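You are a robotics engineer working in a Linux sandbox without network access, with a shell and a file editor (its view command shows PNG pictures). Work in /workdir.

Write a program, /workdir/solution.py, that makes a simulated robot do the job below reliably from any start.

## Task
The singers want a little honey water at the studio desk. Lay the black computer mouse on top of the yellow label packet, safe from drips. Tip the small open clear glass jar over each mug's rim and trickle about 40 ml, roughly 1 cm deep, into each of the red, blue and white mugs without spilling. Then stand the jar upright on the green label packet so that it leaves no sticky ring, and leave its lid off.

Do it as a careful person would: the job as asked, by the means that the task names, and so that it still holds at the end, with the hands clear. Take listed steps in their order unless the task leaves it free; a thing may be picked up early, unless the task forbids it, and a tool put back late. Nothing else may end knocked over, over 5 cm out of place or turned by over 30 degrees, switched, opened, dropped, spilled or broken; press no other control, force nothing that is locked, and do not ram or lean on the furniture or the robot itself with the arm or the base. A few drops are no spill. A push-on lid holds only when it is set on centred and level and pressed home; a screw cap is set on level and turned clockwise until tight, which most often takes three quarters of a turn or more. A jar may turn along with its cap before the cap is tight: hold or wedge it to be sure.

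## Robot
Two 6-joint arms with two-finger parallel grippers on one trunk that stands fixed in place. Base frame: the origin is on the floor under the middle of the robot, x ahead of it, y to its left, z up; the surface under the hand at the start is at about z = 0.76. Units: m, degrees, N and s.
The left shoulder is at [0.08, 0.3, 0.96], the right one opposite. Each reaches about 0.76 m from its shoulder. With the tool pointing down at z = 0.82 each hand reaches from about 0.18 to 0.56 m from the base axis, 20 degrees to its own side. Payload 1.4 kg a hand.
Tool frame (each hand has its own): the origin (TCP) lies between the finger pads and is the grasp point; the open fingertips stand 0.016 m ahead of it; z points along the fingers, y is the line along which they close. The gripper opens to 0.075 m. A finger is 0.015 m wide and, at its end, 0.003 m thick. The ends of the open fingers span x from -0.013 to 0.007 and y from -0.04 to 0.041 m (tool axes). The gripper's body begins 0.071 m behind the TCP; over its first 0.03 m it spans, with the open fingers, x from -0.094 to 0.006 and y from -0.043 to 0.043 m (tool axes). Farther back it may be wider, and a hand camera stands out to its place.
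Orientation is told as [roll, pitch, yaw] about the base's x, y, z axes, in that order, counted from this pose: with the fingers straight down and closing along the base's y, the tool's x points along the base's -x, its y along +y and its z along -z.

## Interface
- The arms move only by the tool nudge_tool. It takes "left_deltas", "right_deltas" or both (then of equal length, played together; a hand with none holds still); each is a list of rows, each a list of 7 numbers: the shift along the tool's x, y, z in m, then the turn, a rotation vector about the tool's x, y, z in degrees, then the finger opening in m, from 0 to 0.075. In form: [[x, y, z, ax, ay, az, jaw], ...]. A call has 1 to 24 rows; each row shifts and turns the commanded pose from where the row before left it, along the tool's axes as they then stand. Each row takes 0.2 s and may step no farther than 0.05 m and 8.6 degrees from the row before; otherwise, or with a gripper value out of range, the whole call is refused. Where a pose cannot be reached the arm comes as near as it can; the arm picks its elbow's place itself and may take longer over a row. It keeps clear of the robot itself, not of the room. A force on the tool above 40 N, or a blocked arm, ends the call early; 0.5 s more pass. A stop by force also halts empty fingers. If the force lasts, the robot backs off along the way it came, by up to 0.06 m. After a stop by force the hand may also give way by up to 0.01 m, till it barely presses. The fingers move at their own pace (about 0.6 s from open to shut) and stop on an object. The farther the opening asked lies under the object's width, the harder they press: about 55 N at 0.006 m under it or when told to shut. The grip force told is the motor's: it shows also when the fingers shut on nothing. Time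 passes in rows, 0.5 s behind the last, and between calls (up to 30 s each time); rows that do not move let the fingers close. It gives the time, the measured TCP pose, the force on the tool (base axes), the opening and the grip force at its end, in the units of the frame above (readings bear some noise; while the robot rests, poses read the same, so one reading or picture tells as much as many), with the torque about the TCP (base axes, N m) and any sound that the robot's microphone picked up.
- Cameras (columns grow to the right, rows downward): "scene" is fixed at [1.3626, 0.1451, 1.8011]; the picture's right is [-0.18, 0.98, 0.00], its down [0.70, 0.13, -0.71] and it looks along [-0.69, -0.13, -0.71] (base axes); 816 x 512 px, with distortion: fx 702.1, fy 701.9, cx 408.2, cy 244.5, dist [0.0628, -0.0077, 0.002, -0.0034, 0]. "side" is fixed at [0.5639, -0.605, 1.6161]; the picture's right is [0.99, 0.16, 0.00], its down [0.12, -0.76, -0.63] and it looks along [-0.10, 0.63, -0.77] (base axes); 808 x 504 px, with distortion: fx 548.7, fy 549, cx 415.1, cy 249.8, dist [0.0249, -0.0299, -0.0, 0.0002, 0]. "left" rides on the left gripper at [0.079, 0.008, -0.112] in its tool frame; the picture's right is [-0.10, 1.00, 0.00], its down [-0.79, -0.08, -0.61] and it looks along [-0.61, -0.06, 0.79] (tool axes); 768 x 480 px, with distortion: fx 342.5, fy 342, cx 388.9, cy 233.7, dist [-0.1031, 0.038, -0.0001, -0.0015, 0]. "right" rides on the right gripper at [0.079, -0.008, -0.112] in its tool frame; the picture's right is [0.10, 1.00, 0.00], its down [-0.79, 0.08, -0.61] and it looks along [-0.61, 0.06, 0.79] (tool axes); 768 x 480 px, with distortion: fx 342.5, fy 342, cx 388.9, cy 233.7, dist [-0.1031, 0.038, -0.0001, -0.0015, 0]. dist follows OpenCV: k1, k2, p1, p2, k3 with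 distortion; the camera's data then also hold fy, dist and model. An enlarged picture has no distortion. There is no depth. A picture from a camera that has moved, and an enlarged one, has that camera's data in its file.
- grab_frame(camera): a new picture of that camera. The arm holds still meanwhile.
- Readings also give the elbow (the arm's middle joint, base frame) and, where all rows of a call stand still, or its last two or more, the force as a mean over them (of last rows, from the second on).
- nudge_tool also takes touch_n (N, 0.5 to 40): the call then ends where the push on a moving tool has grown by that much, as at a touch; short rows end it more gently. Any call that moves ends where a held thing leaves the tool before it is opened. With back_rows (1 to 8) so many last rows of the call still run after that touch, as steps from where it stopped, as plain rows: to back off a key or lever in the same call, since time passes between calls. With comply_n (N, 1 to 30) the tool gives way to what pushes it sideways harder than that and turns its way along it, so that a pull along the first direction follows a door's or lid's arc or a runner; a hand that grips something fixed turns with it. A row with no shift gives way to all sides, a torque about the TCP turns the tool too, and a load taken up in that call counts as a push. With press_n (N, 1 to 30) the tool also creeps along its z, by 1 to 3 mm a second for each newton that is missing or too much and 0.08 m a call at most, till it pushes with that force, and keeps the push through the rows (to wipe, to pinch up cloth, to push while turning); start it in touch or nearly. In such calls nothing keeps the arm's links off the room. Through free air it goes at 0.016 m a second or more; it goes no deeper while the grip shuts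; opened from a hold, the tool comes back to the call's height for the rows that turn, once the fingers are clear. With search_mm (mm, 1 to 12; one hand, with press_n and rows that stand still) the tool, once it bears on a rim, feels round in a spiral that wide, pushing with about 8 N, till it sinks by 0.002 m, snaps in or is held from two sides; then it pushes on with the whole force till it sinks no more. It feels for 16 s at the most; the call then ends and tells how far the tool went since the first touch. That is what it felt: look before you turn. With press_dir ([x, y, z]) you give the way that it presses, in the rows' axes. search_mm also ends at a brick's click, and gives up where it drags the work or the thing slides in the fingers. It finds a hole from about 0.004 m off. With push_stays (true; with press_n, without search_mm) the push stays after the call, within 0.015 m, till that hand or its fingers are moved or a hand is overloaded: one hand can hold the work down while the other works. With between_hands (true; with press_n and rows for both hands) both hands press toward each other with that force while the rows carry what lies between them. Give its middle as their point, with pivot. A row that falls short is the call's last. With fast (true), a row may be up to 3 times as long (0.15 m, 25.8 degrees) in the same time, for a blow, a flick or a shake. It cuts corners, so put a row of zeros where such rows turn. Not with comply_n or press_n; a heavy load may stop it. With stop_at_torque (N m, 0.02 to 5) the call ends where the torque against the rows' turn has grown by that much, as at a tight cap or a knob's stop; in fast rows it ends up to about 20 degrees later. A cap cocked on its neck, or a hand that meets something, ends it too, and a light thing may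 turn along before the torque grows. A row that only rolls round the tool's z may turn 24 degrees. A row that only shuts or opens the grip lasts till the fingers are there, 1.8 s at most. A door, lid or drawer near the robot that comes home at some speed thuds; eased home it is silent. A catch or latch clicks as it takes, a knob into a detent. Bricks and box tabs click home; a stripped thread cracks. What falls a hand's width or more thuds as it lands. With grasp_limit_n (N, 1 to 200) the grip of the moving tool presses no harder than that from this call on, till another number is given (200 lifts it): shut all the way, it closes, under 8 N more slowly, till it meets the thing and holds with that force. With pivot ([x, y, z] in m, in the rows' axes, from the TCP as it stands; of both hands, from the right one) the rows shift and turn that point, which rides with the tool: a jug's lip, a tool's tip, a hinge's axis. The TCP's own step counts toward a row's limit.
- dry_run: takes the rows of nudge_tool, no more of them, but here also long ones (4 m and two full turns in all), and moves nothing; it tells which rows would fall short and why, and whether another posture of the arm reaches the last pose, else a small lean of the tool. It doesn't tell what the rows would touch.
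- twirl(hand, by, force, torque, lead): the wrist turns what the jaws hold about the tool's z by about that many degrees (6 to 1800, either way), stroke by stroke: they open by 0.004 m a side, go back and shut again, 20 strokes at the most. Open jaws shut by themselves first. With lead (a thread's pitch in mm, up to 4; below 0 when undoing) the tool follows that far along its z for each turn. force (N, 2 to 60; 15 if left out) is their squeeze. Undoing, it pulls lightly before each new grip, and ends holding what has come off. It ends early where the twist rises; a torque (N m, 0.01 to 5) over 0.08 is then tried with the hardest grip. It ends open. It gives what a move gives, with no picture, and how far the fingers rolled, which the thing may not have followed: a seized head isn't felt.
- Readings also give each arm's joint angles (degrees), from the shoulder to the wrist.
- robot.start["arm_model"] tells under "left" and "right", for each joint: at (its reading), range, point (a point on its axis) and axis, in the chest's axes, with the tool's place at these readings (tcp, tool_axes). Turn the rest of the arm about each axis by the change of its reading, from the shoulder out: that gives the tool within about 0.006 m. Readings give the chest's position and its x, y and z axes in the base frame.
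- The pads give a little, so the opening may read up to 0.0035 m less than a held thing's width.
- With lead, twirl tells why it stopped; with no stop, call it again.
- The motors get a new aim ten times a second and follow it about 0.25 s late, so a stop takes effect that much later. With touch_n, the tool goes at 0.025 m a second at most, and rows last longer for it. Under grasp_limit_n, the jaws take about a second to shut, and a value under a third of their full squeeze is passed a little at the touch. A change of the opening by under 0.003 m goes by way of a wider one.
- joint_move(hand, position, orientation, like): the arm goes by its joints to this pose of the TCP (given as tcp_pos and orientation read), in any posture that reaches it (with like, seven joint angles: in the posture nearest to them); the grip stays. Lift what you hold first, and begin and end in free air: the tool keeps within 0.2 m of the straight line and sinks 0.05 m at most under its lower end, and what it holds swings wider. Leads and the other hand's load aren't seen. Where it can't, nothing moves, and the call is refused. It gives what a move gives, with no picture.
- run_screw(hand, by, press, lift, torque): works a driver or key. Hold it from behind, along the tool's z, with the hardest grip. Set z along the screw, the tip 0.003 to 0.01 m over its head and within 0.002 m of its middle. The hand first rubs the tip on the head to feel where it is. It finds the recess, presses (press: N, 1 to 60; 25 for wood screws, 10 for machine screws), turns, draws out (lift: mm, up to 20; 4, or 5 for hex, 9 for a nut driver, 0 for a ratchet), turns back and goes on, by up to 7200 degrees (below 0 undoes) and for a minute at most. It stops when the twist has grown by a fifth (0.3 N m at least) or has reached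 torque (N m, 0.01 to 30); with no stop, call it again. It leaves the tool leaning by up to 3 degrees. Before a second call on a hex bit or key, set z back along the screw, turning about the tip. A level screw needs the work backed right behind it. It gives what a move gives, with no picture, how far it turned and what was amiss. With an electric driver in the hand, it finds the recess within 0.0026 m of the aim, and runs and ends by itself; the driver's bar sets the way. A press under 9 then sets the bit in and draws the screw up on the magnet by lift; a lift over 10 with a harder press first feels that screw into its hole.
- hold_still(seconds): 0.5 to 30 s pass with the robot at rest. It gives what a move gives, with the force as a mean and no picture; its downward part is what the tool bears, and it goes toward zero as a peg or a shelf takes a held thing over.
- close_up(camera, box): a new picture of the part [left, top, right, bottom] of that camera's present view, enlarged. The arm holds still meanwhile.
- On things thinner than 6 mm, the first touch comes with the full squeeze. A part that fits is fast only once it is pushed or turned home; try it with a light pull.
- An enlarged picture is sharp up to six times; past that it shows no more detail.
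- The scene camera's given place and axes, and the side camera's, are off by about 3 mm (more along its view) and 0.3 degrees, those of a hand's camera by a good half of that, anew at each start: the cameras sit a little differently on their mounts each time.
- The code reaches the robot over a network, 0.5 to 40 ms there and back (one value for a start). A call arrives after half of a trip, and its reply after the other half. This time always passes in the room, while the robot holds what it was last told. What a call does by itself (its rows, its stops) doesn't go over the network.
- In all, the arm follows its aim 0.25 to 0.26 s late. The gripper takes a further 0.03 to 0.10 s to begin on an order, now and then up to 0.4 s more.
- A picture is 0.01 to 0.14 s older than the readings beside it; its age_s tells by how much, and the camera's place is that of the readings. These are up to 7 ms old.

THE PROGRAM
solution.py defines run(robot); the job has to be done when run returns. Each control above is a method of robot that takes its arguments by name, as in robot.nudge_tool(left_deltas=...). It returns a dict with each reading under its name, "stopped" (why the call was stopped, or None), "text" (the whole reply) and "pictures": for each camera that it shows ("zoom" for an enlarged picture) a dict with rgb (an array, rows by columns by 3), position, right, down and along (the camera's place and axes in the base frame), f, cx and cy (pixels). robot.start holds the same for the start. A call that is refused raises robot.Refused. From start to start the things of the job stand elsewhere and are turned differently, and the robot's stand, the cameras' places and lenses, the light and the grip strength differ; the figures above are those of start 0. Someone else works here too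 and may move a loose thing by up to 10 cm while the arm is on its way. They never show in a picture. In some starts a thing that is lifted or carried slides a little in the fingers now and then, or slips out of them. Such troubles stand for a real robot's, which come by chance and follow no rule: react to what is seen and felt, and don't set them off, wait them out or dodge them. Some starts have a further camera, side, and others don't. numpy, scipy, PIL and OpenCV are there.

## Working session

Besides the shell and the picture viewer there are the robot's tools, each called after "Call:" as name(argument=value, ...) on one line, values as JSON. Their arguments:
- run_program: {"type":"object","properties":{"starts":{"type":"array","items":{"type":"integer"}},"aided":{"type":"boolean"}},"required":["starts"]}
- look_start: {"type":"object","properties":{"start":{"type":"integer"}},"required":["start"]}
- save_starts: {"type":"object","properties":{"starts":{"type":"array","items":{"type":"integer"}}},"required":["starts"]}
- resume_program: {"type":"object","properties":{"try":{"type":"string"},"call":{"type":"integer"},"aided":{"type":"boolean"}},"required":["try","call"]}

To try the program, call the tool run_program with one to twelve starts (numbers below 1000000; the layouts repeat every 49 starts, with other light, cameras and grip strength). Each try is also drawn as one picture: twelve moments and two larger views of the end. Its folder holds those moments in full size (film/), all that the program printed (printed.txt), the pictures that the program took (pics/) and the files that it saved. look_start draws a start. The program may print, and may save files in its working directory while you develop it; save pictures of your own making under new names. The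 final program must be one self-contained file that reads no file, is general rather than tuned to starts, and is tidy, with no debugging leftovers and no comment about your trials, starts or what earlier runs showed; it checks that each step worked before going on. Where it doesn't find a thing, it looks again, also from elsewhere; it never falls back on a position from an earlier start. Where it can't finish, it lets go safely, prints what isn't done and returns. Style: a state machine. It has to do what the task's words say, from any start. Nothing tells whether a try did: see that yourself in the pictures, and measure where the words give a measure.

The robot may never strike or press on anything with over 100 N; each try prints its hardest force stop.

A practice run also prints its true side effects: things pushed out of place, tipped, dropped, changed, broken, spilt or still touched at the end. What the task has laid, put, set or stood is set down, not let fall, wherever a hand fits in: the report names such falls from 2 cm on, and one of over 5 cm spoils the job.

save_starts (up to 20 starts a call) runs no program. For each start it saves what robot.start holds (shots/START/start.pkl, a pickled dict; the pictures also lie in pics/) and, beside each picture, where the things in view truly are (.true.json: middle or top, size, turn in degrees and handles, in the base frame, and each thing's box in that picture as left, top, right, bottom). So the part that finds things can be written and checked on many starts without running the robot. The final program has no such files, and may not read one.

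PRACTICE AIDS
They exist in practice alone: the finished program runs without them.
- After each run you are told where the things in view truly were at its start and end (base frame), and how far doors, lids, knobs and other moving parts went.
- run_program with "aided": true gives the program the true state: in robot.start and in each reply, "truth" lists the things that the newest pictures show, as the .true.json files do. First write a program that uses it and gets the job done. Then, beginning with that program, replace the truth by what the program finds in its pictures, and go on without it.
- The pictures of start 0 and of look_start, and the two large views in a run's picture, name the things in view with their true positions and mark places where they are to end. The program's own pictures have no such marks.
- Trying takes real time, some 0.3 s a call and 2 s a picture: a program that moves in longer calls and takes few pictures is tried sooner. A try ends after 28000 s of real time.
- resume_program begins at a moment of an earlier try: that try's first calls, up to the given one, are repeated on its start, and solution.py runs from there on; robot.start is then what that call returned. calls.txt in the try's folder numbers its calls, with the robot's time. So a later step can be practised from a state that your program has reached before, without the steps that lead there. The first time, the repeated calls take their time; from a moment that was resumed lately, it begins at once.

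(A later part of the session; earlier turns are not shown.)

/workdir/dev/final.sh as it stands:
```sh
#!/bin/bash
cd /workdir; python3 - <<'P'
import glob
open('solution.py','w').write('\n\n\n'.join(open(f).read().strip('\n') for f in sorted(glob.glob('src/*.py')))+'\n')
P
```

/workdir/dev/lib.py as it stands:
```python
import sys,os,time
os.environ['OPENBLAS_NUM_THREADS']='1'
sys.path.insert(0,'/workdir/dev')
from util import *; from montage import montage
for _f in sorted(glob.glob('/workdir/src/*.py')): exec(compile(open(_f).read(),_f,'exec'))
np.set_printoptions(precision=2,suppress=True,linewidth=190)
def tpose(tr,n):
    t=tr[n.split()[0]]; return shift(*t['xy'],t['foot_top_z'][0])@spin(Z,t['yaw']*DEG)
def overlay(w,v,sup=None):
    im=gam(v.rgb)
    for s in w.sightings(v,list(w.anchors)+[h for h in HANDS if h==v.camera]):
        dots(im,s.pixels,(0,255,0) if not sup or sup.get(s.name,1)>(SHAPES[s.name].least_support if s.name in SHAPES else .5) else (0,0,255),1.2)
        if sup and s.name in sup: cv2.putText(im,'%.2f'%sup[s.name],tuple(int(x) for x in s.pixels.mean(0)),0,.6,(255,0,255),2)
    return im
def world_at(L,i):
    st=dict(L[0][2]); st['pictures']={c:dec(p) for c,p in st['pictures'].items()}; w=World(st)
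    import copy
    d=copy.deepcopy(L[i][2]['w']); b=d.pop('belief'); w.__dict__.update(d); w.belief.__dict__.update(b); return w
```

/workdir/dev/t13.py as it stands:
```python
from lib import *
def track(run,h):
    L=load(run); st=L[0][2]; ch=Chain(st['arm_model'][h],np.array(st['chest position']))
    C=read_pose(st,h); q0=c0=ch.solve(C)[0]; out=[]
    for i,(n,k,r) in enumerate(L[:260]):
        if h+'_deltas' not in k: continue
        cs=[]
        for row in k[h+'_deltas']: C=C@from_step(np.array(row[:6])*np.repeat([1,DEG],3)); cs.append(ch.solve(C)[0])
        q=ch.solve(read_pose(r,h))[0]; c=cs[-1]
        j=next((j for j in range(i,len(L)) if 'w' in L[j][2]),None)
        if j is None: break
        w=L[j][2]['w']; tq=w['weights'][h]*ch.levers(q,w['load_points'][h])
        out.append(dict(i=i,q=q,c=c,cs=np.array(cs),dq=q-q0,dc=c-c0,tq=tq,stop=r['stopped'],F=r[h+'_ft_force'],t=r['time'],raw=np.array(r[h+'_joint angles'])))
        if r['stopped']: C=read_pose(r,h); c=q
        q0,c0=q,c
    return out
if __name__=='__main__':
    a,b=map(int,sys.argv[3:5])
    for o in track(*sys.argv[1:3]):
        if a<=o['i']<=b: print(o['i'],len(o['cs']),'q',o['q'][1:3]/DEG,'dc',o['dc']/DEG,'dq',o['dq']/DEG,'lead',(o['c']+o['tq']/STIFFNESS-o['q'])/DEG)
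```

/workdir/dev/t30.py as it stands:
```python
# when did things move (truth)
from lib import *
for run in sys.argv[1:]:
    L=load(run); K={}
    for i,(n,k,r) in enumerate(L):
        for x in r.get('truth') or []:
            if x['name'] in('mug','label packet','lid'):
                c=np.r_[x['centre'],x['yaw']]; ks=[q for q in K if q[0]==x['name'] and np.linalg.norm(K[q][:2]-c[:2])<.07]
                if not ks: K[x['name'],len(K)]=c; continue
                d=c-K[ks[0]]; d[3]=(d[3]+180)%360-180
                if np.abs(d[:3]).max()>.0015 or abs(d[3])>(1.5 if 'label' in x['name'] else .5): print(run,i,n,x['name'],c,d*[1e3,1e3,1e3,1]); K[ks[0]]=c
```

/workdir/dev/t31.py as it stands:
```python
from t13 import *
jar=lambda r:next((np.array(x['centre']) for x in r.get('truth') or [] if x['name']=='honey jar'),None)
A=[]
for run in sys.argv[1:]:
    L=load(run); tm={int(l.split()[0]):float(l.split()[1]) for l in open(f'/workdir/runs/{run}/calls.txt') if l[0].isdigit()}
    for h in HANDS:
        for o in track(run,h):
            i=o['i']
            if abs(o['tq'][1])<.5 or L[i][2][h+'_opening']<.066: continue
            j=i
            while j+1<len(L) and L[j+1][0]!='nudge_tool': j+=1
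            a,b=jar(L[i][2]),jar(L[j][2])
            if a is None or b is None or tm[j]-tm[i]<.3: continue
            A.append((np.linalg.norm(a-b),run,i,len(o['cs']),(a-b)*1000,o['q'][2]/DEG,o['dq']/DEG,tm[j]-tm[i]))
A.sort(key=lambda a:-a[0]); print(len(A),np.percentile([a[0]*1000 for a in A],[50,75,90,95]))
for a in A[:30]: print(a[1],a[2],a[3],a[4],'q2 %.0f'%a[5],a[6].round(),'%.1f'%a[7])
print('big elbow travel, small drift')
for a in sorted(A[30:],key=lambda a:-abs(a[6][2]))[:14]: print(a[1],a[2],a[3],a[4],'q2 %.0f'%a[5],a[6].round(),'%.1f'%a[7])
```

```bash
cd /workdir/dev; R=$(cd ../runs; ls -d 022*); for r in $R; do echo "$r: $(tr -d '\000' < ../runs/$r/printed.txt | grep -aE '^[A-Z_]+: |NO SIDE|Not |The job|^\{' | tr '\n' '|' | cut -c1-300)"; done; python3 t31.py $R | head -10; python3 t30.py $R
```

```text
022_start10: The job is done.|{'red': 39, 'blue': 42, 'white': 40}|
022_start14: POUR: the jar has to be gripped anew|TAKE: stopped in row 13 (right hand): the held thing left the tool; the commanded pose is now the measured one|The job is done.|{'red': 40, 'blue': 37, 'white': 39}|
022_start15: NO SIDE|TAKE: not where it was: mouse|The job is done.|{'red': 40, 'blue': 39, 'white': 40}|
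022_start17: NO SIDE|The job is done.|{'red': 40, 'blue': 40, 'white': 39}|
022_start19: NO SIDE|The job is done.|{'red': 42, 'blue': 42, 'white': 39}|
022_start2: NO SIDE|The job is done.|{'red': 39, 'blue': 42, 'white': 42}|
022_start22: TAKE: stopped in row 14 (left hand): the held thing left the tool; the commanded pose is now the measured one|The job is done.|{'red': 40, 'blue': 39, 'white': 40}|
022_start3040: The job is done.|{'red': 41, 'blue': 41, 'white': 40}|
022_start5005: The job is done.|{'red': 39, 'blue': 41, 'white': 41}|
022_start6: NO SIDE|The job is done.|{'red': 41, 'blue': 42, 'white': 39}|
022_start8015: NO SIDE|The job is done.|{'red': 39, 'blue': 40, 'white': 40}|
022_start9018: TAKE: not where it was: mouse|The job is done.|{'red': 39, 'blue': 40, 'white': 40}|
126 [0.  0.  0.5 1. ]
022_start5005 84 19 [ 4.  2. 12.] q2 20 [ -13.   69. -106.   38.   22.  -13.] 0.5
022_start10 108 13 [1. 1. 0.] q2 78 [-30. -31.  56. -26.  48. -28.] 0.6
022_start3040 96 10 [-1.  1.  0.] q2 21 [-4. -1.  1.  1. 19. 27.] 1.2
022_start10 95 9 [0. 0. 1.] q2 21 [ -4.   5.  -0. -11.  14.  21.] 0.4
022_start15 126 9 [0. 0. 1.] q2 43 [  5.   2.   7. -11. -17. -25.] 0.6
022_start15 157 5 [0. 0. 1.] q2 64 [ 0.  4.  4. -8. -1.  1.] 0.7
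022_start17 177 4 [0. 0. 1.] q2 31 [ 0.  0.  1. -1. -0. -0.] 0.5
022_start22 117 12 [-1.  0.  0.] q2 39 [-10.  37. -64.  31.  47. -23.] 0.4
022_start5005 125 9 [0. 0. 1.] q2 121 [ 10.   8.   9. -25. -25. -26.] 2.2
022_start19 49 nudge_tool label packet [  0.43   0.02   0.77 -86.  ] [-2.  1.  0.  2.]
022_start2 46 nudge_tool label packet [ 0.46  0.12  0.77 -3.  ] [0. 4. 0. 0.]
022_start2 125 nudge_tool mug [ 0.47 -0.27  0.81 -3.  ] [0. 0. 0. 1.]
022_start22 82 nudge_tool label packet [  0.4    0.12   0.77 153.  ] [1. 2. 0. 0.]
022_start3040 50 nudge_tool label packet [ 0.46  0.12  0.77 -4.  ] [ 0.  3.  0. -1.]
022_start3040 130 nudge_tool mug [ 0.47 -0.27  0.81 -3.  ] [0. 0. 0. 1.]
022_start9018 70 nudge_tool label packet [ 0.46  0.12  0.77 -3.  ] [2. 4. 0. 0.]
022_start9018 151 nudge_tool mug [ 0.47 -0.27  0.81 -3.  ] [0. 0. 0. 1.]
```

```bash
cd /workdir/dev; R=$(cd ../runs; ls -d 022*); cat t11.py; python3 t11.py $R; tr -d '\000' < ../runs/022_start2/printed.txt | grep -aE '^ *1(1[5-9]|2[0-9]) '
```

```text
from lib import *
def fine(op):
    f=[np.linspace(a,b,30) for rib in GRIPPER.ribs for a,b in zip(rib,rib[1:])]
    return np.vstack(GRIPPER.both_sides(np.vstack(f),op))
for run in sys.argv[1:]:
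    L=load(run)
    for i,(n,k,r) in enumerate(L):
        if n=='nudge_tool' and i+2<len(L) and 'w' in L[i-1][2] and L[i+1][0]==n and L[i+2][0]==n and L[i-1][2]['w']['holders'].get('jar') and 'jar' in L[i-1][2]['w']['anchors']:
            w=world_at(L,i-1); h=w.holders['jar']
            if lean_of(w.pose('jar'))<40*DEG: continue
            l0=lean_of(w.pose('jar')); w.take_readings(r); J=w.pose('jar'); T=w.tool(h); G=w.grip('jar')
            if lean_of(J)<l0: continue
            d=unit(np.r_[-J[2,:2],0]); lip=carry(J,(d*JAR.lip_radius+[0,0,JAR.height])[None])[0]
            fw=np.arcsin(d@unit(np.r_[G[:2,2],0]))/DEG
            P=carry(T,fine(.07))-lip; out=unit(np.r_[J[:2,2],0]); side=np.cross([0,0,1],out)
            z=np.linspace(0,.06,30); S=np.sqrt(2*z/9.8)[:,None]*0.25*out-z[:,None]*[0,0,1]
            dist=np.linalg.norm(P[:,None]-S,axis=2); a,b=np.unravel_index(dist.argmin(),dist.shape)
            m=min(MUGS,key=lambda m:np.linalg.norm(w.pose(m)[:2,3]-lip[:2])); o=lip-w.pose(m)[:3,3]
            print(run,i,'z %.0f dip %.0f fw %.0f lean %.1f->%.1f'%(G[2,3]*1e3,np.arcsin(-G[2,2])/DEG,fw,l0/DEG,lean_of(J)/DEG),'clear %.1f at drop %.0f'%(dist.min()*1e3,z[b]*1e3),'lip',np.array([o@out,o@side,o[2]-MUG.height])*1e3)
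022_start10 101 z 48 dip 29 fw 10 lean 52.7->71.0 clear 15.6 at drop 12 lip [-4.02 -9.37 54.21]
022_start10 118 z 47 dip 29 fw 16 lean 59.8->79.3 clear 21.1 at drop 10 lip [-2.6   1.22 40.03]
022_start10 133 z 47 dip 29 fw 16 lean 68.6->88.4 clear 22.0 at drop 0 lip [-1.74  0.41 42.45]
022_start14 178 z 54 dip 25 fw 10 lean 52.4->70.9 clear 19.7 at drop 8 lip [-4.73  8.25 45.26]
022_start14 195 z 58 dip 26 fw 15 lean 60.4->78.3 clear 20.9 at drop 0 lip [-5.04 -1.48 39.6 ]
022_start14 210 z 57 dip 29 fw 15 lean 68.2->87.4 clear 20.9 at drop 0 lip [-4.16 -0.55 41.38]
022_start15 115 z 55 dip 23 fw 9 lean 52.3->70.9 clear 19.0 at drop 8 lip [-1.68 14.19 50.87]
022_start15 130 z 57 dip 22 fw 16 lean 59.7->78.8 clear 21.7 at drop 0 lip [-3.97  1.91 42.14]
022_start15 147 z 58 dip 23 fw 16 lean 67.9->87.7 clear 21.3 at drop 0 lip [-1.13 -0.04 39.5 ]
022_start17 92 z 53 dip 25 fw 9 lean 52.4->70.9 clear 19.2 at drop 10 lip [-2.01 -8.83 54.03]
022_start17 151 z 48 dip 29 fw 15 lean 59.9->78.8 clear 23.2 at drop 8 lip [-1.33 -1.53 41.4 ]
022_start17 164 z 53 dip 29 fw 15 lean 67.8->87.8 clear 24.0 at drop 0 lip [-2.05 -2.07 40.59]
022_start19 96 z 52 dip 25 fw 9 lean 51.7->71.3 clear 16.7 at drop 10 lip [-0.81 16.34 49.36]
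022_start19 112 z 53 dip 26 fw 15 lean 59.7->79.8 clear 21.2 at drop 0 lip [-3.04  1.54 40.92]
022_start19 128 z 52 dip 26 fw 15 lean 69.4->88.8 clear 21.8 at drop 0 lip [-5.75 -1.28 41.15]
022_start2 93 z 51 dip 25 fw 13 lean 52.2->70.8 clear 21.7 at drop 8 lip [ -2.48 -10.45  50.82]
022_start2 109 z 51 dip 25 fw 15 lean 59.8->79.1 clear 23.4 at drop 0 lip [-4.5   0.58 40.58]
022_start2 125 z 51 dip 25 fw 15 lean 68.6->88.6 clear 21.8 at drop 0 lip [-3.26  1.23 41.77]
022_start22 128 z 53 dip 26 fw 15 lean 52.4->71.1 clear 21.3 at drop 8 lip [-0.78 -0.84 52.67]
022_start22 146 z 54 dip 26 fw 15 lean 60.4->78.7 clear 21.4 at drop 0 lip [-7.07  7.43 43.08]
022_start22 162 z 54 dip 26 fw 15 lean 67.9->87.9 clear 20.8 at drop 0 lip [-4.22 -1.09 43.21]
022_start3040 94 z 52 dip 25 fw 12 lean 52.1->70.9 clear 19.4 at drop 8 lip [-3.53  9.35 46.93]
022_start3040 110 z 51 dip 25 fw 16 lean 60.5->79.2 clear 22.6 at drop 0 lip [-4.28  1.56 40.52]
022_start3040 130 z 54 dip 33 fw 23 lean 69.1->88.3 clear 21.3 at drop 0 lip [-5.08  1.85 41.69]
022_start5005 94 z 54 dip 28 fw 10 lean 53.0->70.9 clear 12.7 at drop 12 lip [ 0.47 11.35 47.12]
022_start5005 113 z 47 dip 28 fw 15 lean 59.2->79.1 clear 21.6 at drop 10 lip [-1.82  2.63 44.14]
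022_start5005 129 z 48 dip 29 fw 15 lean 68.4->88.4 clear 22.2 at drop 0 lip [-2.27  1.31 43.29]
022_start6 89 z 52 dip 25 fw 14 lean 52.6->71.1 clear 20.2 at drop 8 lip [-7.29  6.53 41.17]
022_start6 104 z 51 dip 25 fw 16 lean 59.7->79.5 clear 22.7 at drop 0 lip [-3.15 -0.46 38.99]
022_start6 119 z 51 dip 25 fw 15 lean 68.8->88.4 clear 22.3 at drop 0 lip [-3.17  0.45 43.04]
022_start8015 87 z 46 dip 30 fw 15 lean 52.0->70.8 clear 21.9 at drop 10 lip [-1.4   0.4  51.77]
022_start8015 102 z 46 dip 30 fw 9 lean 60.0->78.8 clear 18.9 at drop 12 lip [-1.67 -8.8  44.56]
022_start8015 117 z 47 dip 30 fw 16 lean 68.1->87.6 clear 22.7 at drop 0 lip [-1.41  0.55 43.05]
022_start9018 117 z 52 dip 25 fw 9 lean 52.6->70.8 clear 19.0 at drop 10 lip [-3.68  9.9  56.02]
022_start9018 134 z 51 dip 25 fw 15 lean 60.0->78.8 clear 23.4 at drop 0 lip [-4.18  1.11 41.61]
022_start9018 151 z 51 dip 27 fw 16 lean 68.0->87.8 clear 21.6 at drop 0 lip [-4.13  2.68 39.33]
115 R 159.6 [ 462 -295  937] e [-0.4 -1.3  0.1] 0.3 o68.0 F5 
  116 g ri 3:71 g:95 1:85 m:96  lean 0.9 true 1 [10.6  1.7 -1.8]
  118 slide scene False [-1.2 -0.9 52.6] dip 24.9  lean 0.9 true 1 [10.6  1.7 -1.8]
  118 slide right False [-1.2 -0.9 52.6] dip 24.9  lean 0.9 true 1 [10.6  1.7 -1.8]
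  118 g sc j:93  lean 1.1 true 1 [9.4 0.3 0. ]
119 R 164.1 [ 467 -315  934] e [-1.5 -1.8  0.1] 1.0 o68.0 F4 
  120 g ri 1:81 g:89 3:70 m:100  lean 34.6 true 35 [ 8.8 -1.4  1.8]
121 R 167.4 [ 468 -319  920] e [-0.6  0.2 -3.9] 0.9 o68.0 F1 
  122 g ri 1:87  lean 68.6 true 69 [ 8.9 -0.6 -0.3]
  124 slide scene False [-0.6 -0.5 51.2] dip 25.3  lean 68.6 true 69 [ 8.9 -0.6 -0.3]
  124 slide right False [-0.6 -0.5 51.2] dip 25.3  lean 68.6 true 69 [ 8.9 -0.6 -0.3]
  124 g sc j:95  lean 68.5 true 69 [ 9.5 -0.9 -0.8]
125 R 171.2 [ 467 -314  923] e [-0.8  0.3 -2. ] 0.5 o68.0 F2 
126 R 173.2 [ 468 -319  928] e [ 0.9 -0.4  2.9] 0.8 o68.0 F5 
127 R 175.7 [ 462 -295  936] e [-0.1 -0.  -0.8] 0.3 o68.0 F4 
  129 slide scene False [-0.8 -0.6 51.6] dip 25.3  lean 0.3 true 1 [ 8.6 -1.1 -0.8]
  129 slide right False [-0.8 -0.6 51.6] dip 25.3  lean 0.3 true 1 [ 8.6 -1.1 -0.8]
  129 g sc j:97  lean 0.6 true 1 [ 7.9 -0.7 -1.5]
```

```bash
cd /workdir/dev; tr -d '\000' < ../runs/022_start14/printed.txt | sed -n '/plan jar/,$p' | cut -c1-150 | head -130
```

```text
plan jar 5.5 right 52 3 True
== take 61 right jar ['red', 'blue', 'white']
62 L 85.8 [ 272  552 1000] e [-0.1  0.4 -1.1] 0.0 o75.0 F2 
63 R 91.2 [ 334 -116 1000] e [ 2.3  1.6 -2.4] 0.7 o75.0 F2 
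  64 g ri 2:97 3:87 1:96 g:97 j:78 m:100 y:77 
66 R 95.2 [429 -50 934] e [ 0.5 -1.9  1. ] 0.6 o75.0 F3 
  67 g ri 3:80 j:81 m:100 
68 R 97.1 [430 -51 899] e [-0.2 -0.2  0.2] 0.2 o75.0 F2 
  69 g ri 3:92 g:98 j:78 2:89 m:95 
70 R 99.2 [430 -51 864] e [-1.3  0.1 -0.3] 0.3 o75.0 F4 
  71 g ri g:91 j:75 2:77 3:84 y:78 m:88 
72 R 101.2 [429 -50 830] e [-0.1 -0.  -0.1] 0.2 o75.0 F3 
  73 g ri g:92 j:76 2:67 y:85 m:94 
74 R 103.3 [446 -39 821] e [ 0.9 -0.5  0.6] 0.2 o75.0 F4 
  75 g ri g:89 j:74 y:89 
76 R 105.2 [463 -29 811] e [-0.6 -0.8  0.6] 0.3 o75.0 F4 
  77 g ri g:76 j:77 y:97 
  78 c sc g:100 
79 R 107.3 [463 -29 813] e [0.5 0.4 0.1] 0.1 o67.6 F2 
80 R 108.6 [463 -29 813] e [1.5 0.1 1.4] 0.4 o67.6 F2 
81 R 112.5 [465 -29 938] e [ 0.2 -2.5 -1.7] 1.0 o67.3 F7 
  83 slide scene False [-4.2 -2.6 53.4] dip 24.3  lean 0.1 true 3 [0.5 5.7 7.7]
  83 slide right True [-4.2 -2.6 57.5] dip 24.3  lean 0.1 true 3 [0.5 5.7 3.7]
  83 g sc j:95  lean 2.0 true 3 [2.  3.6 6.5]
== decide 83 right jar ['red', 'blue', 'white']
== pour 83 right jar ['red', 'blue', 'white']
84 R 117.5 [672  29 942] e [-2.2 -0.  -1.3] 0.4 o67.3 F21 
  85 g ri 3:97  lean 0.7 true 5 [-3.   7.7 -1.8]
  87 slide scene True [-3.6 -2.2 57.6] dip 32.1  lean 5.7 true 5 [-2.4  8.5 -1.3]
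  87 slide right False [-3.6 -2.2 57.6] dip 32.1  lean 5.7 true 5 [-2.4  8.5 -1.3]
  87 g sc j:95  lean 5.7 true 5 [-3.2  6.1 -2.2]
== pour 87 right jar ['red', 'blue', 'white']
POUR: the jar has to be gripped anew
== recover 87 right jar []
88 R 120.5 [660  30 946] e [-1.  -0.5 -6.1] 0.9 o67.3 F6 
== decide 88 right jar []
== set_down 88 right jar []
89 R 123.9 [464 -28 943] e [ 2.5 -2.8  6.1] 1.4 o67.3 F6 
  90 g ri m:100  lean 0.9 true 4 [-2.9  6.1  0.3]
  92 slide scene False [-2.3 -1.5 58.7] dip 32.2  lean 0.9 true 4 [-2.9  6.1  0.3]
  92 slide right False [-2.3 -1.5 58.7] dip 32.2  lean 0.9 true 4 [-2.9  6.1  0.3]
  92 g sc j:96  lean 1.5 true 4 [-4.9  4.9  0.8]
93 R 127.0 [464 -31 909] e [-1.2 -0.5 -2.1] 0.4 o67.3 F1 
  94 g ri g:100 y:82 m:100  lean 0.8 true 3 [-3.6  4.8  0.4]
95 R 129.0 [464 -29 869] e [-1.1 -0.2 -0.3] 0.3 o67.3 F1 
  96 g ri g:98 y:82  lean 0.1 true 3 [-3.1  5.9 -0.6]
97 R 130.8 [465 -28 832] e [ 0.6 -1.2 -0.5] 0.3 o67.3 F2 
  98 g ri g:97  lean 0.5 true 3 [-4.8  5.5 -0.4]
  100 slide scene False [-1.9 -1.2 58.6] dip 32.8  lean 0.5 true 3 [-4.8  5.5 -0.4]
  100 slide right False [-1.9 -1.2 58.6] dip 32.8  lean 0.5 true 3 [-4.8  5.5 -0.4]
  100 g sc j:94  lean 0.6 true 3 [-5.3  5.5 -0.3]
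101 R 134.7 [465 -28 816] e [1.4 2.2 2.7] 0.5 o67.3 F4 
102 R 136.0 [465 -28 815] e [1.9 0.3 2.1] 0.3 o67.3 F3 
103 R 137.5 [467 -27 817] e [-0.1 -0.1 -0.1] 0.0 o75.0 F3 
104 R 139.4 [435 -47 842] e [-0.9 -0.  -1.4] 0.2 o75.0 F3 
105 R 142.2 [434 -47 914] e [-0.3 -1.  -0.8] 0.2 o75.0 F3 
  106 g ri 3:79 g:98 j:81 2:79 y:89 m:100 
== survey 106 right jar []
108 R 148.9 [ 272 -552 1000] e [-1.1  2.2 -1.3] 0.6 o75.0 F3 
  109 g ri  
110 L 150.3 [ 272  552 1000] e [-0.2 -0.6  0.5] 0.4 o75.0 F4 
  111 g le  
  112 c sc m:100 
  113 c sc j:95 
  115 g sc 1:95 2:91 3:88 g:97 m:99 j:87 y:77 
  115 g si 1:94 2:88 g:98 3:93 m:99 j:82 y:87 
== decide 115 right jar []
plan jar 5.4 right 52 3 True
== take 115 right jar ['red', 'blue', 'white']
116 L 154.4 [ 272  552 1000] e [0.7 1.5 0.9] 0.4 o75.0 F1 
117 R 159.7 [ 334 -116 1000] e [6.2 2.1 0.3] 0.6 o75.0 F1 
  118 g ri 2:97 3:87 g:97 j:83 1:100 m:100 
120 R 163.3 [433 -48 934] e [ 0.6 -0.7 -0.4] 0.3 o75.0 F2 
  121 g ri 3:81 j:89 m:100 
122 R 165.1 [433 -48 899] e [-0.1  0.5  0. ] 0.1 o75.0 F2 
  123 g ri 3:89 g:97 j:81 2:88 m:100 
124 R 167.2 [434 -48 865] e [-1.2 -0.7 -0.1] 0.2 o75.0 F4 
  125 g ri g:92 j:72 2:78 y:79 m:78 
126 R 169.2 [433 -48 830] e [-1.1 -1.  -0.4] 0.1 o75.0 F3 
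  127 g ri g:86 j:78 2:67 y:82 m:89 
128 R 171.3 [449 -37 821] e [ 0.5 -1.1  0.3] 0.3 o75.0 F4 
  129 g ri g:93 j:77 y:87 m:71 
130 R 173.2 [467 -26 811] e [-0.2 -0.4  0.7] 0.2 o75.0 F4 
  131 g ri g:78 j:77 y:97 
132 R 175.3 [466 -26 813] e [ 0.5  0.1 -0.5] 0.0 o67.3 F5 
133 R 176.6 [467 -26 812] e [1.  0.3 1.2] 0.2 o67.3 F3 
TAKE: stopped in row 13 (right hand): the held thing left the tool; the commanded pose is now the measured one
== recover 134 right jar ['red', 'blue', 'white']
135 R 181.4 [480 -18 935] e [-0.1  0.1 -0.6] 0.2 o75.0 F3 
136 R 182.7 [480 -18 952] e [-0.5 -1.5 -6.3] 0.7 o75.0 F3 
== survey 136 right jar ['red', 'blue', 'white']
138 R 188.9 [ 272 -552  999] e [-0.2  1.6 -0.7] 0.6 o75.0 F3 
  139 g ri  
140 L 190.4 [ 272  552 1000] e [-1.7 -1.9 -1.6] 0.6 o75.0 F3 
  141 g le  
  142 c sc m:100 
  143 search scene j [(42, 490, -27, 760), (35, 686, -335, 760), (33, 738, 8, 760)]
  144 c sc j:92 
  146 g sc 1:95 2:93 3:88 g:96 m:99 j:82 y:80 
  146 g si 1:92 2:88 g:94 3:95 m:99 y:82 j:82 
== decide 146 right jar ['red', 'blue', 'white']
plan jar 5.4 right 52 3 True
== take 146 right jar ['red', 'blue', 'white']
147 L 196.5 [ 272  552 1000] e [ 1.2  0.2 -1.7] 0.2 o75.0 F3 
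148 R 201.9 [ 339 -125 1000] e [ 1.6  1.8 -0.7] 0.3 o75.0 F2 
  149 g ri 3:89 2:96 1:97 g:98 j:68 m:98 y:81 
151 R 205.6 [455 -53 934] e [ 1.  -2.2 -2.5] 0.7 o75.0 F3 
  152 g ri 3:78 j:81 m:100 
153 R 207.9 [454 -54 880] e [ 1.7 -1.4 -0.8] 0.7 o75.0 F3 
  154 g ri g:93 j:81 y:82 2:84 m:100 
155 R 210.2 [455 -53 830] e [ 0.3 -1.7  0.9] 0.3 o75.0 F3 
  156 g ri g:89 j:75 2:68 y:84 m:87 
157 R 212.3 [455 -53 830] e [ 0.1  0.  -0.8] 0.2 o75.0 F2 
  158 g ri g:91 j:77 2:69 y:84 m:88 
159 R 214.3 [472 -42 820] e [0.3 0.9 0.9] 0.2 o75.0 F2 
  160 g ri g:93 j:72 y:88 m:87 
161 R 216.2 [489 -31 811] e [-0.3 -0.8  1.1] 0.2 o75.0 F4 
  162 g ri g:92 j:75 y:93 m:83 
163 R 218.4 [489 -31 813] e [ 0.5  0.8 -0.6] 0.1 o67.3 F4 
164 R 219.7 [489 -30 812] e [ 1.4 -0.4  1.1] 0.3 o67.3 F3 
165 R 223.6 [490 -31 937] e [ 0.5 -0.1 -1. ] 0.2 o67.3 F7 
  167 slide scene False [-3.2 -2.  52.8] dip 25.1  lean 0.4 true 0 [-3.3  4.8  3.1]
  167 slide right False [-3.2 -2.  52.8] dip 25.1  lean 0.4 true 0 [-3.3  4.8  3.1]
  167 g sc j:91  lean 0.2 true 0 [-4.7  4.2 -0.1]
== decide 167 right jar ['red', 'blue', 'white']
== pour 167 right jar ['red', 'blue', 'white']
168 R 228.8 [678  32 938] e [ 0.8 -1.3  3.5] 1.0 o67.3 F13 
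  169 g ri 3:89  lean 0.5 true 0 [-5.9  4.2  0.5]
  171 slide scene False [-3.1 -2.  53. ] dip 25.4  lean 0.5 true 0 [-5.9  4.2  0.5]
  171 slide right False [-3.1 -2.  53. ] dip 25.4  lean 0.5 true 0 [-5.9  4.2  0.5]
```

```bash
cd /workdir; cp -r src src_bak022; dev/final.sh; wc solution.py; python3 -c "import ast;ast.parse(open('solution.py').read())"; grep -nE 'truth|open\(|pickle|print\(' solution.py; awk 'length>120' solution.py | wc -l
```

```text
 1638  9610 83528 solution.py
1406:                print(f"{state.name}: {trouble}")
1410:        print("Not done: " + "; ".join(self.undone()) if self.undone() else "The job is done.")
1450:        print("Not found: " + ", ".join(self.eyes.missing()))
0
```

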